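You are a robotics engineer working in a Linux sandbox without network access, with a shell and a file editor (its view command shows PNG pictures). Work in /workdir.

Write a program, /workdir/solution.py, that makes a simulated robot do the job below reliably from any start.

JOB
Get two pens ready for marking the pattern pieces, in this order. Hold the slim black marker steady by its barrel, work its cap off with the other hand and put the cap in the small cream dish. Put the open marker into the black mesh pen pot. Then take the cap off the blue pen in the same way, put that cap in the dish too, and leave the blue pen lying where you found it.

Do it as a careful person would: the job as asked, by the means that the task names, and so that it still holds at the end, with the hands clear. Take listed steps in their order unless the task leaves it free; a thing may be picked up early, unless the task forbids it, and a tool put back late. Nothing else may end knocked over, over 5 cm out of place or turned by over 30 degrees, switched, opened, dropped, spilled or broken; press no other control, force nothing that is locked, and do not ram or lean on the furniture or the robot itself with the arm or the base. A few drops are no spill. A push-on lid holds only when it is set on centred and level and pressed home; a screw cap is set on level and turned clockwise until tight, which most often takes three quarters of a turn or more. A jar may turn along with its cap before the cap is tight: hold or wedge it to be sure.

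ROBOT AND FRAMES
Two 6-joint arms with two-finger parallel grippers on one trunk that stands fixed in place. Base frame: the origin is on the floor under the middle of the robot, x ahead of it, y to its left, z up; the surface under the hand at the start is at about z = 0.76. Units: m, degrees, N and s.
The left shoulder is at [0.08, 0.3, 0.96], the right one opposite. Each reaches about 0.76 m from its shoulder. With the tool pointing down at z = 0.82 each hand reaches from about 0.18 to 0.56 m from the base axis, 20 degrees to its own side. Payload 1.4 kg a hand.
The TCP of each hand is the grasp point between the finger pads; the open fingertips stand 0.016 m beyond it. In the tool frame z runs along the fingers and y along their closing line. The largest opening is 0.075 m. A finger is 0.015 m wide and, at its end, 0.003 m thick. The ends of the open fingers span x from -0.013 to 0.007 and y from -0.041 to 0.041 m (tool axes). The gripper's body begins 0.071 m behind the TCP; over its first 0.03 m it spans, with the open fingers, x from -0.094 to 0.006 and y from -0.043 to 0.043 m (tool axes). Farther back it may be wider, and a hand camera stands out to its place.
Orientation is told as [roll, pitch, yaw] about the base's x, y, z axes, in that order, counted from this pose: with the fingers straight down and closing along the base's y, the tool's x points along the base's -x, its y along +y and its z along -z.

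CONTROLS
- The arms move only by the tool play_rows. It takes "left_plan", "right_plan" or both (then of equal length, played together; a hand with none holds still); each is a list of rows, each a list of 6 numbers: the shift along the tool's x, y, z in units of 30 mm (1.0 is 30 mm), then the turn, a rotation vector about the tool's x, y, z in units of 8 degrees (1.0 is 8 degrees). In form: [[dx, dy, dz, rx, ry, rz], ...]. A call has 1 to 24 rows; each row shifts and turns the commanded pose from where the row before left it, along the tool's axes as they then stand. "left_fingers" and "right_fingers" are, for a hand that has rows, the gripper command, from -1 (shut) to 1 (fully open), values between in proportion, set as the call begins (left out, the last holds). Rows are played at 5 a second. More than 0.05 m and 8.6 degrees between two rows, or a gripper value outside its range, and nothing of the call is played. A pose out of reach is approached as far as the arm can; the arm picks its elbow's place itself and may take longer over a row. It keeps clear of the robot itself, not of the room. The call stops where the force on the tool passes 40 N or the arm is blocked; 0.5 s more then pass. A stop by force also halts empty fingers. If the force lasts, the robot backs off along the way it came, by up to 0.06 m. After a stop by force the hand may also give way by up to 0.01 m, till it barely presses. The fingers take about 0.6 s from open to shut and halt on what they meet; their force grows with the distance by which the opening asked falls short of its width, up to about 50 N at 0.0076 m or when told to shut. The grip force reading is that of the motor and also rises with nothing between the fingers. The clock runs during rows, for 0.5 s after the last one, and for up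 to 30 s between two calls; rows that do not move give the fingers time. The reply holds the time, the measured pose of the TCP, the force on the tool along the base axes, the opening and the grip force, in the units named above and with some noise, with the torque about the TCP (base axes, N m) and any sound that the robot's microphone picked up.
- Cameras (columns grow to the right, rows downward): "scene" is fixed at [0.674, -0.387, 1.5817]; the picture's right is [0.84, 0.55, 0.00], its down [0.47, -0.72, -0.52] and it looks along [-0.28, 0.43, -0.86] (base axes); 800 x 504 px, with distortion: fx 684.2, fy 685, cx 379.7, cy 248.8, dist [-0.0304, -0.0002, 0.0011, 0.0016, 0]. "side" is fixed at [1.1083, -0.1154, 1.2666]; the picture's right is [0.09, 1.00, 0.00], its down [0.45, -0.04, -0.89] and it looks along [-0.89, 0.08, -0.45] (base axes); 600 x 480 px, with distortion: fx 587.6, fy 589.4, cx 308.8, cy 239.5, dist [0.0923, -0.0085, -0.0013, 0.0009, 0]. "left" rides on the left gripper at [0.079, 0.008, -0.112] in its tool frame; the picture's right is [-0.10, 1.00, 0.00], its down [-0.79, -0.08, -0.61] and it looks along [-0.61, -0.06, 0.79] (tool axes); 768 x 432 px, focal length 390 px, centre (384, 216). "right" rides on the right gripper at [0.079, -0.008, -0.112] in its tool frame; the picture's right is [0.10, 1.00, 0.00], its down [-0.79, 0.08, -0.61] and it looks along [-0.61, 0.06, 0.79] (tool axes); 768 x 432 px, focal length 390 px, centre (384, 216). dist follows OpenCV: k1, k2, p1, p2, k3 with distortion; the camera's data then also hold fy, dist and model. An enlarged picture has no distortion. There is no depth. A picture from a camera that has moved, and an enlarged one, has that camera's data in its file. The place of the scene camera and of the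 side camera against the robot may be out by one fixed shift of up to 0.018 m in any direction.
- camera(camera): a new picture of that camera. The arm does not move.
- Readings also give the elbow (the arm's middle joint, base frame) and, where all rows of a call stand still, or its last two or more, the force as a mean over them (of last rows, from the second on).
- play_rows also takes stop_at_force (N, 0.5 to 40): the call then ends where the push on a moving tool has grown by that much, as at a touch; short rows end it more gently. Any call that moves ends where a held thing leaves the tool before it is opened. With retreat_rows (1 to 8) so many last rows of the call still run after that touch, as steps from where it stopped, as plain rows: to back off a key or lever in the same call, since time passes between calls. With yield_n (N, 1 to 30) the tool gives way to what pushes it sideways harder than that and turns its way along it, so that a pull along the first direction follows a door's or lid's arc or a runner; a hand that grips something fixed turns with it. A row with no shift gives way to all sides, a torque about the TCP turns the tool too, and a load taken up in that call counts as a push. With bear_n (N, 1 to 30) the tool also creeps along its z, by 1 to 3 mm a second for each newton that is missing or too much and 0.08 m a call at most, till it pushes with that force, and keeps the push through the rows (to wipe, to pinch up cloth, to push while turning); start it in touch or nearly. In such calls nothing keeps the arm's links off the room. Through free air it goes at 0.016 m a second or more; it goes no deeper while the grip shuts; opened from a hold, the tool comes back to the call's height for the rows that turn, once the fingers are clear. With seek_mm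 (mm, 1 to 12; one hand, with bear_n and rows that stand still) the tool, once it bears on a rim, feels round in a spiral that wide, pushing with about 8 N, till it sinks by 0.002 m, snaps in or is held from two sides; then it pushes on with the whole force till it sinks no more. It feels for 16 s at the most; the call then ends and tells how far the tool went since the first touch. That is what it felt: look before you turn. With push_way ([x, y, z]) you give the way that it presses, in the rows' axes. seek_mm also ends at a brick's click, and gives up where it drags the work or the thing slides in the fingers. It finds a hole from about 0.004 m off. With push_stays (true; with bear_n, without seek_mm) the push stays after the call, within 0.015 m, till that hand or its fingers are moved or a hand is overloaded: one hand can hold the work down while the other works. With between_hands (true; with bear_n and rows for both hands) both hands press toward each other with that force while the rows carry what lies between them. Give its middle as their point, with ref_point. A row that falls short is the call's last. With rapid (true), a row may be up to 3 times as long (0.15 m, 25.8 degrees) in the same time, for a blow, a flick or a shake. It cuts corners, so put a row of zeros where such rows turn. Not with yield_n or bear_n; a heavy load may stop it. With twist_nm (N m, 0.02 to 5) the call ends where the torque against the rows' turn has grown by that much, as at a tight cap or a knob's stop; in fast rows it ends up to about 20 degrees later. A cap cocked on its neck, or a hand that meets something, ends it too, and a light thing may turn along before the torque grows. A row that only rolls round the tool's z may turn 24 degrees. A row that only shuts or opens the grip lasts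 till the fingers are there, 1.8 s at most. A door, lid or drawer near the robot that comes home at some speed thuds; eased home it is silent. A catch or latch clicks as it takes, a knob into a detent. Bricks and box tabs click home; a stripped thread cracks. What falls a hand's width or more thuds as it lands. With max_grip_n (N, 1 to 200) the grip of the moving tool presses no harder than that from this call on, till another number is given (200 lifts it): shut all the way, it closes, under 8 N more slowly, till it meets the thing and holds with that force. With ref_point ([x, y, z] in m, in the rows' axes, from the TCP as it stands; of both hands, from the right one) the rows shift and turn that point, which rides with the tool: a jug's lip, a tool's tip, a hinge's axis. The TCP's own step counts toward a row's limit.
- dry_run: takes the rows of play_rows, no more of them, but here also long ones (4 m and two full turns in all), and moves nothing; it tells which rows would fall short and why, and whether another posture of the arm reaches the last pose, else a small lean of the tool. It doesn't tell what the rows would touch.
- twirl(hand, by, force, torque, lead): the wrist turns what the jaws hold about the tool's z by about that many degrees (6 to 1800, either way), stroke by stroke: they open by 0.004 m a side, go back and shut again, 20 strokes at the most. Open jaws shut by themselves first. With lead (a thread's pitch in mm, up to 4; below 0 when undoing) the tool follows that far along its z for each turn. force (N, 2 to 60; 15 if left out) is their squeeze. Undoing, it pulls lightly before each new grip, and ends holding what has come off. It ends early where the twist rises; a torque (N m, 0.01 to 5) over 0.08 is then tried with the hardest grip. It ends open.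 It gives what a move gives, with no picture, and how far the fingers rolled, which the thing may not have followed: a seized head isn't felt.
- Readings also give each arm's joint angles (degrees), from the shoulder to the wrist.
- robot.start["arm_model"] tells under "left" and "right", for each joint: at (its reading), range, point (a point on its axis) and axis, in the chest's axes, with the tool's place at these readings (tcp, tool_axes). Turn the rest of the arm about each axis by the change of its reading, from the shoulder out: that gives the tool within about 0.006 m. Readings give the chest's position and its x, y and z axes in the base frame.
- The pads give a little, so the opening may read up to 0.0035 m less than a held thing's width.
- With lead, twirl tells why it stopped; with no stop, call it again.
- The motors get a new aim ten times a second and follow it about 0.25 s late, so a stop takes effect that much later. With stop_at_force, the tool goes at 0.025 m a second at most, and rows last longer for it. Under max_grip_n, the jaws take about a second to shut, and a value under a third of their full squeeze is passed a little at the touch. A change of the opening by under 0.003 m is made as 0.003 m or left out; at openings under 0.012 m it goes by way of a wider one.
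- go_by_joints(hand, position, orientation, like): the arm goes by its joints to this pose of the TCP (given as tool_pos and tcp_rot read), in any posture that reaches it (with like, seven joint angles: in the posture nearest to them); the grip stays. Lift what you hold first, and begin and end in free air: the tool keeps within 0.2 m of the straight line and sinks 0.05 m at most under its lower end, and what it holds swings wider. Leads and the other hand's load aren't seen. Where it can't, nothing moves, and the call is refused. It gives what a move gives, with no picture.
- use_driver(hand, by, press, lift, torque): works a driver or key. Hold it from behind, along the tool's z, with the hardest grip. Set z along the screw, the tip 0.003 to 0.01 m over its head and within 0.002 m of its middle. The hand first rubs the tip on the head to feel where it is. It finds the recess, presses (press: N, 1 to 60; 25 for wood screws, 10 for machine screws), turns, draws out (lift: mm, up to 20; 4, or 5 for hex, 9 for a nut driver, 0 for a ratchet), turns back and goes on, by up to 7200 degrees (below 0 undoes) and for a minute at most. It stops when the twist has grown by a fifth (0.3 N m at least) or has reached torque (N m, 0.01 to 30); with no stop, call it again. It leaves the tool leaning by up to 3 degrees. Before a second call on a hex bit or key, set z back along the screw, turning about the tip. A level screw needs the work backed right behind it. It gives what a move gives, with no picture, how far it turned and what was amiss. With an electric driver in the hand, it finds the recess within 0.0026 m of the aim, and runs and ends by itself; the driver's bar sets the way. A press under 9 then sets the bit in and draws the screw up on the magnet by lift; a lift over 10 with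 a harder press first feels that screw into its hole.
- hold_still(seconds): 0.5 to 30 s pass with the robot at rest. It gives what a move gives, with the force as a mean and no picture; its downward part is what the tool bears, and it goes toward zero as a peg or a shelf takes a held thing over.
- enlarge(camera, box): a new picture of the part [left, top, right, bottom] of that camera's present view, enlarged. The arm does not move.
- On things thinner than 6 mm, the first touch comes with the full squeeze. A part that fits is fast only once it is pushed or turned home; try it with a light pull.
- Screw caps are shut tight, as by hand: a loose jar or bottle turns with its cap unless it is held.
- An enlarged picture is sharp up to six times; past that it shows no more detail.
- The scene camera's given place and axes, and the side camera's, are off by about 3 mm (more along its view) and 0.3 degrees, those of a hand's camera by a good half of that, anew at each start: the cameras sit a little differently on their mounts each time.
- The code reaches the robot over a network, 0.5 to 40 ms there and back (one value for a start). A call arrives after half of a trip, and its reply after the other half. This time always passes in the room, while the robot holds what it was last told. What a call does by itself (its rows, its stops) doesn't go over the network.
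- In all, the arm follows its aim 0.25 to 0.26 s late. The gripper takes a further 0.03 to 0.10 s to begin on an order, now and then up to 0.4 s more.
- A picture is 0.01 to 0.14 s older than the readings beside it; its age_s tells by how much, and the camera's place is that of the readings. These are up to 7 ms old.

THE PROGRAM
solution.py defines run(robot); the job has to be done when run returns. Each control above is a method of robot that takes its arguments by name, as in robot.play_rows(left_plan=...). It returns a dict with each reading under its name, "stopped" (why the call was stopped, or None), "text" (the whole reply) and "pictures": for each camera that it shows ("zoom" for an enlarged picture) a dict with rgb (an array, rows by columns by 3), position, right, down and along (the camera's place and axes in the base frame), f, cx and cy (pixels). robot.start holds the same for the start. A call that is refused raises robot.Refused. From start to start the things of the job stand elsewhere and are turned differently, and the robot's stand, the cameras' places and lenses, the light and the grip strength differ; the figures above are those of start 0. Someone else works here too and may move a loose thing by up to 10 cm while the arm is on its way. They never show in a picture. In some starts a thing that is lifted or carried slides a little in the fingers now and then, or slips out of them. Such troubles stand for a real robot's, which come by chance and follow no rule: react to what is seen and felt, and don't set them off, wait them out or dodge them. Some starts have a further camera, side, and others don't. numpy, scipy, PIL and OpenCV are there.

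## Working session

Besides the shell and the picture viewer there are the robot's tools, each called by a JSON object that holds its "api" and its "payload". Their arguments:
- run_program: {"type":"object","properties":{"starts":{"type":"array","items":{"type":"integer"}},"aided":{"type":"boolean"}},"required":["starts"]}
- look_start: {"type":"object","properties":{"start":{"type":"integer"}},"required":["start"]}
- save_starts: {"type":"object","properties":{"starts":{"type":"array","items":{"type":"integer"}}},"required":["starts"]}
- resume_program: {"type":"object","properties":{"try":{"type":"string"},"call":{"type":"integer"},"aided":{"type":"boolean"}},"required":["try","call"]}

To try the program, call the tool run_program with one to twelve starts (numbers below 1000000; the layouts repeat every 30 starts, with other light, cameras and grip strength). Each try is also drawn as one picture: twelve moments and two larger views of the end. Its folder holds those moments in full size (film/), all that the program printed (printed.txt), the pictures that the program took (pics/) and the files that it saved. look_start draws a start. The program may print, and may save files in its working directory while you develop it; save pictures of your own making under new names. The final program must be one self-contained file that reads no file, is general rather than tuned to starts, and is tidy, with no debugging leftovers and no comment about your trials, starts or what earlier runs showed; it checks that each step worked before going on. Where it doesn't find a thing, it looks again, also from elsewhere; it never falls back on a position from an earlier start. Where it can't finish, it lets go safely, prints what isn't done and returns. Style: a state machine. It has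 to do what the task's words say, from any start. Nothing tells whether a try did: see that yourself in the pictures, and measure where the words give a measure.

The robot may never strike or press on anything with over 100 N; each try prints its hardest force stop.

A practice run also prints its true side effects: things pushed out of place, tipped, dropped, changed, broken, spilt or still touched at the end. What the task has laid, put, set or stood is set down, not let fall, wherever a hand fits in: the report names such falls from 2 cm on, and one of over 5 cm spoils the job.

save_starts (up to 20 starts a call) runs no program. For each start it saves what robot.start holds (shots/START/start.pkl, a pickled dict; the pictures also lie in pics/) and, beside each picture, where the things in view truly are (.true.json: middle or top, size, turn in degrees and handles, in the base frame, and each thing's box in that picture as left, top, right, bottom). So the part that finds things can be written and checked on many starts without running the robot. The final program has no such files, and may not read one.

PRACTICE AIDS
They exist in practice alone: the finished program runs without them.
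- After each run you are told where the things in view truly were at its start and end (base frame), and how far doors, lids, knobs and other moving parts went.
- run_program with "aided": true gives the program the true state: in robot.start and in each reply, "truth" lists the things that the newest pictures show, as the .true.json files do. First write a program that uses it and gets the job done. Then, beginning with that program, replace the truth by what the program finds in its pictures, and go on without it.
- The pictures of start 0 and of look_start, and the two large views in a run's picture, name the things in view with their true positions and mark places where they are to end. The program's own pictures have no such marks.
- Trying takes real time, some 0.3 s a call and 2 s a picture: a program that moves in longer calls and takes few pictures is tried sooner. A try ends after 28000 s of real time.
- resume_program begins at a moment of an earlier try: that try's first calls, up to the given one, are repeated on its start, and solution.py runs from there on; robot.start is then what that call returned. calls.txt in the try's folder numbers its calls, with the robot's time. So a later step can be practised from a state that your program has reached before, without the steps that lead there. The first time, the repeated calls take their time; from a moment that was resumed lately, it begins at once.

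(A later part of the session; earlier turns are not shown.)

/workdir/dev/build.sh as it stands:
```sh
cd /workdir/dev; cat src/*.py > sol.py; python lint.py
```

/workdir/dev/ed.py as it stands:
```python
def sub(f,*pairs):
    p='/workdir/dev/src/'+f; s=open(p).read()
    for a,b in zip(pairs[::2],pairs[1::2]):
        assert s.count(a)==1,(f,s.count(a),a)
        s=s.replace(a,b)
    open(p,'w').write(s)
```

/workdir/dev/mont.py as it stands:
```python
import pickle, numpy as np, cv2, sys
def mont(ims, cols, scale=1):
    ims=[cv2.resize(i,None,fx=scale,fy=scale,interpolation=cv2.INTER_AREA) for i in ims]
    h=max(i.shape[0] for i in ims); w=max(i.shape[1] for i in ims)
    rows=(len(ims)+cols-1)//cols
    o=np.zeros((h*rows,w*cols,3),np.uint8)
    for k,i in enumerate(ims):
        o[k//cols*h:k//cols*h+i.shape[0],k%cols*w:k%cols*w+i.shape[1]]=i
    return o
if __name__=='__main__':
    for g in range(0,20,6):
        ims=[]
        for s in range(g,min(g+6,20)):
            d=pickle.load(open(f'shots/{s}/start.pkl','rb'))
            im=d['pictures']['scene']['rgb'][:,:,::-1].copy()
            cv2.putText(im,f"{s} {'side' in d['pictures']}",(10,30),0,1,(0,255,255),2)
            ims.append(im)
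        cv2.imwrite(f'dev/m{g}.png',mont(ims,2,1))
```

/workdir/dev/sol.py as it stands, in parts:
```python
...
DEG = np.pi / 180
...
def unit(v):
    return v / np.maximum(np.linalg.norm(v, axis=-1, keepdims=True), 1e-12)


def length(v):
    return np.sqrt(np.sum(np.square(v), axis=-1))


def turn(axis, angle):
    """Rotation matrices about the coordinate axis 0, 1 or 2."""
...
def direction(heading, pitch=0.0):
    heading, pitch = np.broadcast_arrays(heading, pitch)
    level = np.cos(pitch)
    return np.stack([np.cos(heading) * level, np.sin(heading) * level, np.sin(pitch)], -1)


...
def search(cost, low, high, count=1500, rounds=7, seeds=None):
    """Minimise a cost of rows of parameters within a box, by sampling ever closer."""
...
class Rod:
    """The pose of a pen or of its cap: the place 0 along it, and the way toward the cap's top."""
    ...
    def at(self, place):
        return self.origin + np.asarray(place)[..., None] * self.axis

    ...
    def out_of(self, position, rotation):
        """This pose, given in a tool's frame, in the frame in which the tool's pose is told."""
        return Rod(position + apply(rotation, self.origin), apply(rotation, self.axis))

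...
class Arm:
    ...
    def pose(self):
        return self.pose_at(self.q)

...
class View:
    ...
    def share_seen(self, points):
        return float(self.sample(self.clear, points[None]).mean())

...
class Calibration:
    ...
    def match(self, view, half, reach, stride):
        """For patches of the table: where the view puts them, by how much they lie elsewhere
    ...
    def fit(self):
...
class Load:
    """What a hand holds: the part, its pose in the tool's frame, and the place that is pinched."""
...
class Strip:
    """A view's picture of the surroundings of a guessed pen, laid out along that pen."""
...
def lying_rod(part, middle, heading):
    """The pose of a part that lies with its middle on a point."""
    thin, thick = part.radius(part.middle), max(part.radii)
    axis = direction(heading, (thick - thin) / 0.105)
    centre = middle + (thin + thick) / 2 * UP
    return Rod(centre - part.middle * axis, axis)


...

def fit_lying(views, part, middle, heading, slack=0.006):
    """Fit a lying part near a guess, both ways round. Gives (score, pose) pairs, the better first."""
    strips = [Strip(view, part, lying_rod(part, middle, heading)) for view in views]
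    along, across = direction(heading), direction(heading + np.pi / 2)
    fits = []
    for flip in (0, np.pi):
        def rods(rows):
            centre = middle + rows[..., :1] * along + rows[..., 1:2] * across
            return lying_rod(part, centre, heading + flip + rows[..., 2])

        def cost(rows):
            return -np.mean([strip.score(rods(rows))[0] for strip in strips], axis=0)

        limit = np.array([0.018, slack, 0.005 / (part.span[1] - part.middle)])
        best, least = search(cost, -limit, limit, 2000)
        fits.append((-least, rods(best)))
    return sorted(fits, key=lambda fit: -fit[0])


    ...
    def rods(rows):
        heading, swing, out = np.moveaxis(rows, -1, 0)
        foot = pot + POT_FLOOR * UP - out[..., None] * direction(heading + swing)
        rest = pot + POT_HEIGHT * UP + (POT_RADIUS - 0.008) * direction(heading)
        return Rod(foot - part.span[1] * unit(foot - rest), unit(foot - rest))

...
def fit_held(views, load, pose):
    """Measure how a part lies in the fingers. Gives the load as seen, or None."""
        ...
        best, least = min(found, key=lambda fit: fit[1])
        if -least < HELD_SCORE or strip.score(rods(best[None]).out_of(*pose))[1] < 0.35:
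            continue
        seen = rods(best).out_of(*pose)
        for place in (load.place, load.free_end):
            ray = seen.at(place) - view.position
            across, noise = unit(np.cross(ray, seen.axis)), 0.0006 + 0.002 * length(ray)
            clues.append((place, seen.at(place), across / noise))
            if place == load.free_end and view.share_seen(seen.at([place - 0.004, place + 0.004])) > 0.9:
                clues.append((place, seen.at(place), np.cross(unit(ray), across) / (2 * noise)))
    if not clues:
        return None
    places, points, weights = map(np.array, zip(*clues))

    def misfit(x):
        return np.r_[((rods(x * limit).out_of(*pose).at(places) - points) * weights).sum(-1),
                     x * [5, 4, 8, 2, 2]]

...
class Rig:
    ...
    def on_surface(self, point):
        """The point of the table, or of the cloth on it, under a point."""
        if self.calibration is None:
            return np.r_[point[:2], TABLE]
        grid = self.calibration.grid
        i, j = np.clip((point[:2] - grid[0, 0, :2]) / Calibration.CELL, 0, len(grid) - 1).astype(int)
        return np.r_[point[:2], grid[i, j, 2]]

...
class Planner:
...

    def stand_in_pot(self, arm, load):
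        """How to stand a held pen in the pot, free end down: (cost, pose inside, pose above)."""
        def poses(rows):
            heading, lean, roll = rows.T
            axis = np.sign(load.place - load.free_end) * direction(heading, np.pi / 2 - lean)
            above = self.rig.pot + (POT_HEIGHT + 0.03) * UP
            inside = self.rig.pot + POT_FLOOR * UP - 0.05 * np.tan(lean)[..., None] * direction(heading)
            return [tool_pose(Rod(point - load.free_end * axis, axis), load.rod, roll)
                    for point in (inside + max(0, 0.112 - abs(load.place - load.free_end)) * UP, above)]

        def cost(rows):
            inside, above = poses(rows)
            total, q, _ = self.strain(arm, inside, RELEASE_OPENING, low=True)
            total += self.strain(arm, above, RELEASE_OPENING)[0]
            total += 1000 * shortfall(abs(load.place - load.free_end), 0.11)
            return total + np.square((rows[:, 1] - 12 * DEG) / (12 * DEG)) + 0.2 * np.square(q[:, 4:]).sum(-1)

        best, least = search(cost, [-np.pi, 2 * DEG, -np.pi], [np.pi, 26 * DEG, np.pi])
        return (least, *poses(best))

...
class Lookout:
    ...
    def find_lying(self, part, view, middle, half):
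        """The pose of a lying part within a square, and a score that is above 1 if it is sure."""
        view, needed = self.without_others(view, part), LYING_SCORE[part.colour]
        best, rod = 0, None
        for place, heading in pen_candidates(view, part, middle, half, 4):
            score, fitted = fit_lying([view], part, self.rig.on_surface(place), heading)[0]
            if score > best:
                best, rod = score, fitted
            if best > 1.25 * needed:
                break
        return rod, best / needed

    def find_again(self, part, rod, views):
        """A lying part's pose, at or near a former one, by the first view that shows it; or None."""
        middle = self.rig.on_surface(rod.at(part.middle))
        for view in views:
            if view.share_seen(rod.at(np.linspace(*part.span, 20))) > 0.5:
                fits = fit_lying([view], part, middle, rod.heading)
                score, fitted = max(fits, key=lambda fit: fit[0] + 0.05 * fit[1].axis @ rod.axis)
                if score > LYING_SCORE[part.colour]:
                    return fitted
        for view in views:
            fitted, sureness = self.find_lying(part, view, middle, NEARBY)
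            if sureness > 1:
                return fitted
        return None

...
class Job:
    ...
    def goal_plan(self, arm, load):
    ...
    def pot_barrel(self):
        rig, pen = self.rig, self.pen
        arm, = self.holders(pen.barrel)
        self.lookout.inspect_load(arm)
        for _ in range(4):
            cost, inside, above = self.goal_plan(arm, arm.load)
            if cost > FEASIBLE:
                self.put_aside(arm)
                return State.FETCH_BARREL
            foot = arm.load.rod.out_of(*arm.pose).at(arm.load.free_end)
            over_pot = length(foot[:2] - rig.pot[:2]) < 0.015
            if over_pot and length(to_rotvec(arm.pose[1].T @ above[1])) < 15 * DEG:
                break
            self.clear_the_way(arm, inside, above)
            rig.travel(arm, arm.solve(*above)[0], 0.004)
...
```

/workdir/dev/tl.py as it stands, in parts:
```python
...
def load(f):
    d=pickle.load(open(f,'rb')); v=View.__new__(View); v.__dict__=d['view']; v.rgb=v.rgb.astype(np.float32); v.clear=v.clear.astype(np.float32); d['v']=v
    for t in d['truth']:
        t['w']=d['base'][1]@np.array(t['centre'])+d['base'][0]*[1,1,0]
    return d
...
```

View /workdir/dev/v.png

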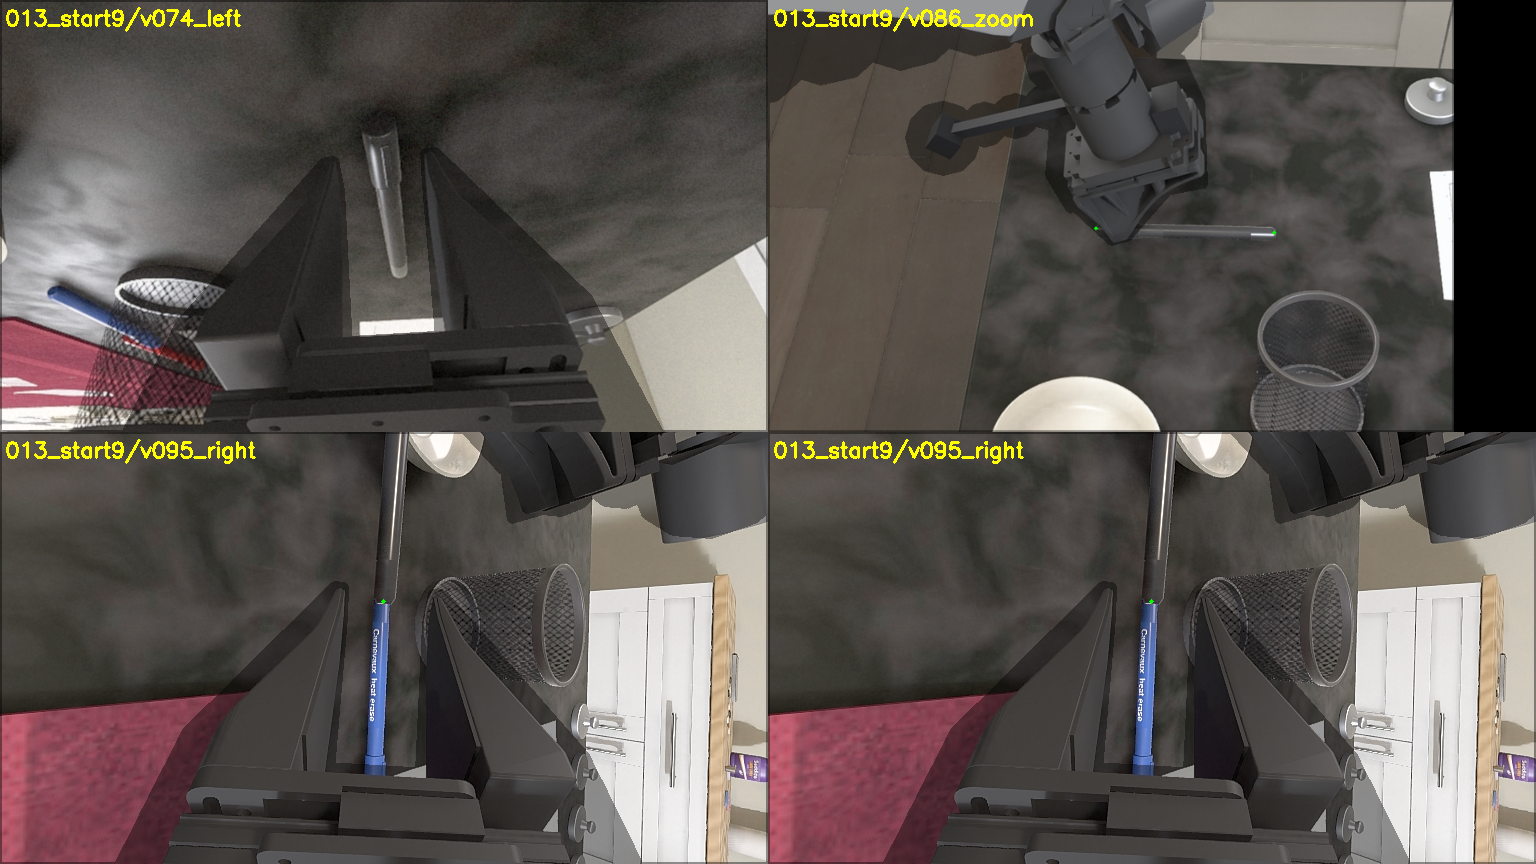

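```bash
cd /workdir/dev; cat > t16.py <<'E'
from tl import *
import sol,re,os
from multiprocessing import Pool
NAMES={'black':'pattern marker','blue':'blue fabric pen'}
def cases():
  for run in sorted(glob.glob('/workdir/runs/01[03]_*')):
    for l in open(run+'/dbg.txt'):
        m=re.match(r'\[(\d+)\]\s+held',l)
        if m: n=int(m[1]); yield glob.glob(run+'/v%03d_[lr]*.pkl'%(n-2))+glob.glob(run+'/v%03d_zoom.pkl'%(n-1))
def one(fs):
    D=[load(f) for f in fs]; d=D[-1]
    A=[a for a in d['arms'].values() if a['load'] and 'cap' not in a['load'][0]][0]
    name,span,o,ax,place=A['load']; col='black' if 'black' in name else 'blue'
    part=(bare if name.startswith('open') else capped)(name,col); L=Load(part,Rod(o,ax),place)
    T=[t['w'] for x in D for t in x['truth'] if t['name']==NAMES[col]]
    if not T or length(T[0]-L.rod.out_of(*A['pose']).origin)>.005: return
    rng=np.random.default_rng(len(fs[0])+int(fs[0].split('/')[-1][1:4])); out=[]
    for sl,pv in ((0,0),(rng.choice([-.008,.008]),0),(rng.uniform(-.005,.005),rng.choice([-15,15])*DEG)):
        a=turn(1,pv)@ax; P=Load(part,Rod(L.point-(place+sl)*a,a),place+sl)
        r=sol.fit_held([x['v'] for x in D],P,A['pose'])
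        out.append(1000*length((r or P).rod.at(L.free_end)-L.rod.at(L.free_end))*(1 if r else -1))
    return fs[0][14:],col,len(fs),out
if __name__=='__main__':
  R=[r for r in Pool(2).map(one,list(cases())) if r]
  for col in('black','blue'):
    for k in(1,2):
        E=np.array([r[3] for r in R if r[1:3]==(col,k)])
        print(col,k,len(E),'none',(E<0).sum(0),'median',np.median(np.abs(E),0),'>6',(np.abs(E)>6).sum(0),'worst0',np.sort(np.abs(E[:,0]))[-4:])
  print([(r[0],np.round(r[3]).tolist()) for r in R if abs(r[3][0])>6 or r[2]==2 and np.abs(r[3]).max()>10])
E
time OMP_NUM_THREADS=1 python t16.py
```

```text
black 1 13 none [0 1 1] median [2.2 5.6 4.9] >6 [2 6 6] worst0 [ 2.9  5.7 16.5 28. ]
black 2 19 none [0 0 0] median [3.4 3.5 3.4] >6 [1 5 3] worst0 [4.8 5.3 5.6 8.5]
blue 1 16 none [0 6 6] median [0.5 5.3 8.9] >6 [0 7 8] worst0 [1.2 1.3 2.1 3.4]
blue 2 23 none [0 1 3] median [1.9 2.9 2.5] >6 [0 3 4] worst0 [3.2 3.3 3.4 4. ]
[('010_start1/v102_left.pkl', [8.0, 9.0, 8.0]), ('010_start2/v216_left.pkl', [4.0, 2.0, -25.0]), ('010_start4/v060_zoom.pkl', [16.0, 17.0, 31.0]), ('013_start4/v064_zoom.pkl', [28.0, 19.0, 40.0]), ('013_start9/v132_left.pkl', [6.0, 9.0, 44.0]), ('013_start9/v186_left.pkl', [-0.0, 41.0, -27.0]), ('013_start9/v228_left.pkl', [-0.0, -8.0, -26.0])]
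real	2m16.878s
user	4m12.806s
sys	0m7.284s
```

```bash
cd /workdir/dev; cat > e1.py <<'E'
from ed import sub
sub('e_find.py',
'''            if place == load.free_end and view.share_seen(seen.at([place - 0.004, place + 0.004])) > 0.9:
''','''            end_shows = place == load.free_end and view.share_seen(seen.at([place - 0.004, place + 0.004])) > 0.9
            if end_shows and abs(unit(ray) @ pose[1] @ closing) > 0.35:
''',
'''def fit_lying(views, part, middle, heading, slack=0.006):
    """Fit a lying part near a guess, both ways round. Gives (score, pose) pairs, the better first."""
    strips = [Strip(view, part, lying_rod(part, middle, heading)) for view in views]
''','''def fit_lying(view, part, middle, heading, trust=0.0):
    """Fit a lying part near a guess, either way round: (score, pose). With trust in the guess,
    a pose that differs from it needs a score that is better by so much."""
    strip = Strip(view, part, lying_rod(part, middle, heading))
''',
'''            return -np.mean([strip.score(rods(rows))[0] for strip in strips], axis=0)

        limit = np.array([0.018, slack, 0.005 / (part.span[1] - part.middle)])
        best, least = search(cost, -limit, limit, 2000)
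        fits.append((-least, rods(best)))
    return sorted(fits, key=lambda fit: -fit[0])
''','''            return trust * np.minimum(1, flip + np.square(rows[:, 0] / 0.008)) - strip.score(rods(rows))[0]

        limit = np.array([0.018, 0.006, 0.005 / (part.span[1] - part.middle)])
        best, least = search(cost, -limit, limit, 2000, seeds=np.zeros((1, 3)))
        fits.append((-least, rods(best)))
    return max(fits, key=lambda fit: fit[0])
''')
sub('h_look.py',
'fit_lying([view], part, self.rig.on_surface(place), heading)[0]','fit_lying(view, part, self.rig.on_surface(place), heading)',
'''                fits = fit_lying([view], part, middle, rod.heading)
                score, fitted = max(fits, key=lambda fit: fit[0] + 0.05 * fit[1].axis @ rod.axis)
''','''                score, fitted = fit_lying(view, part, middle, rod.heading, trust=0.1)
''')
sub('g_plan.py',
'''        """How to stand a held pen in the pot, free end down: (cost, pose inside, pose above)."""
''','''        """How to stand a held pen in the pot, free end down: (cost, pose inside, pose above).
        It had better not lean toward the scene camera, which would then hardly see it."""
        toward_camera = unit((self.rig.calibration.scene.position - self.rig.pot) * [1, 1, 0])

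''',
'''            return total + np.square((rows[:, 1] - 12 * DEG)''','''            total += np.maximum(0, direction(rows[:, 0]) @ toward_camera)
            total += 2 * steady * length(q - arm.q)
            return total + np.square((rows[:, 1] - 12 * DEG)''',
'def stand_in_pot(self, arm, load):','def stand_in_pot(self, arm, load, steady=False):',
'''which would then hardly see it."""''','''which would then hardly see it.
        A steady plan keeps close to the arm's present posture."""''')
sub('i_job.py',
'''        for _ in range(4):
            cost, inside, above = self.goal_plan(arm, arm.load)
''','''        for approach in range(4):
            cost, inside, above = self.planner.stand_in_pot(arm, arm.load, steady=approach > 0)
''')
E
python e1.py; sh build.sh; grep -n "fit_lying" sol.py;  OMP_NUM_THREADS=1 python t16.py
```

```text
804:def fit_lying(view, part, middle, heading, trust=0.0):
1526:            score, fitted = fit_lying(view, part, self.rig.on_surface(place), heading)
1538:                score, fitted = fit_lying(view, part, middle, rod.heading, trust=0.1)
black 1 13 none [0 1 1] median [1.4 5.6 7.1] >6 [0 6 7] worst0 [1.9 2.2 2.6 2.9]
black 2 19 none [0 0 0] median [3.3 3.6 3.4] >6 [1 5 4] worst0 [5.3 5.4 5.6 8.5]
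blue 1 16 none [0 6 6] median [0.4 6.7 9.1] >6 [0 8 8] worst0 [1.2 1.3 2.3 3.4]
blue 2 23 none [0 1 3] median [1.9 2.9 2.6] >6 [0 3 5] worst0 [3.2 3.4 3.4 4. ]
[('010_start1/v102_left.pkl', [8.0, 9.0, 8.0]), ('010_start2/v174_left.pkl', [-0.0, 8.0, 18.0]), ('010_start2/v216_left.pkl', [4.0, 2.0, -25.0]), ('013_start9/v132_left.pkl', [6.0, 9.0, 44.0]), ('013_start9/v186_left.pkl', [-0.0, 41.0, -27.0]), ('013_start9/v228_left.pkl', [-0.0, -8.0, -26.0])]
```

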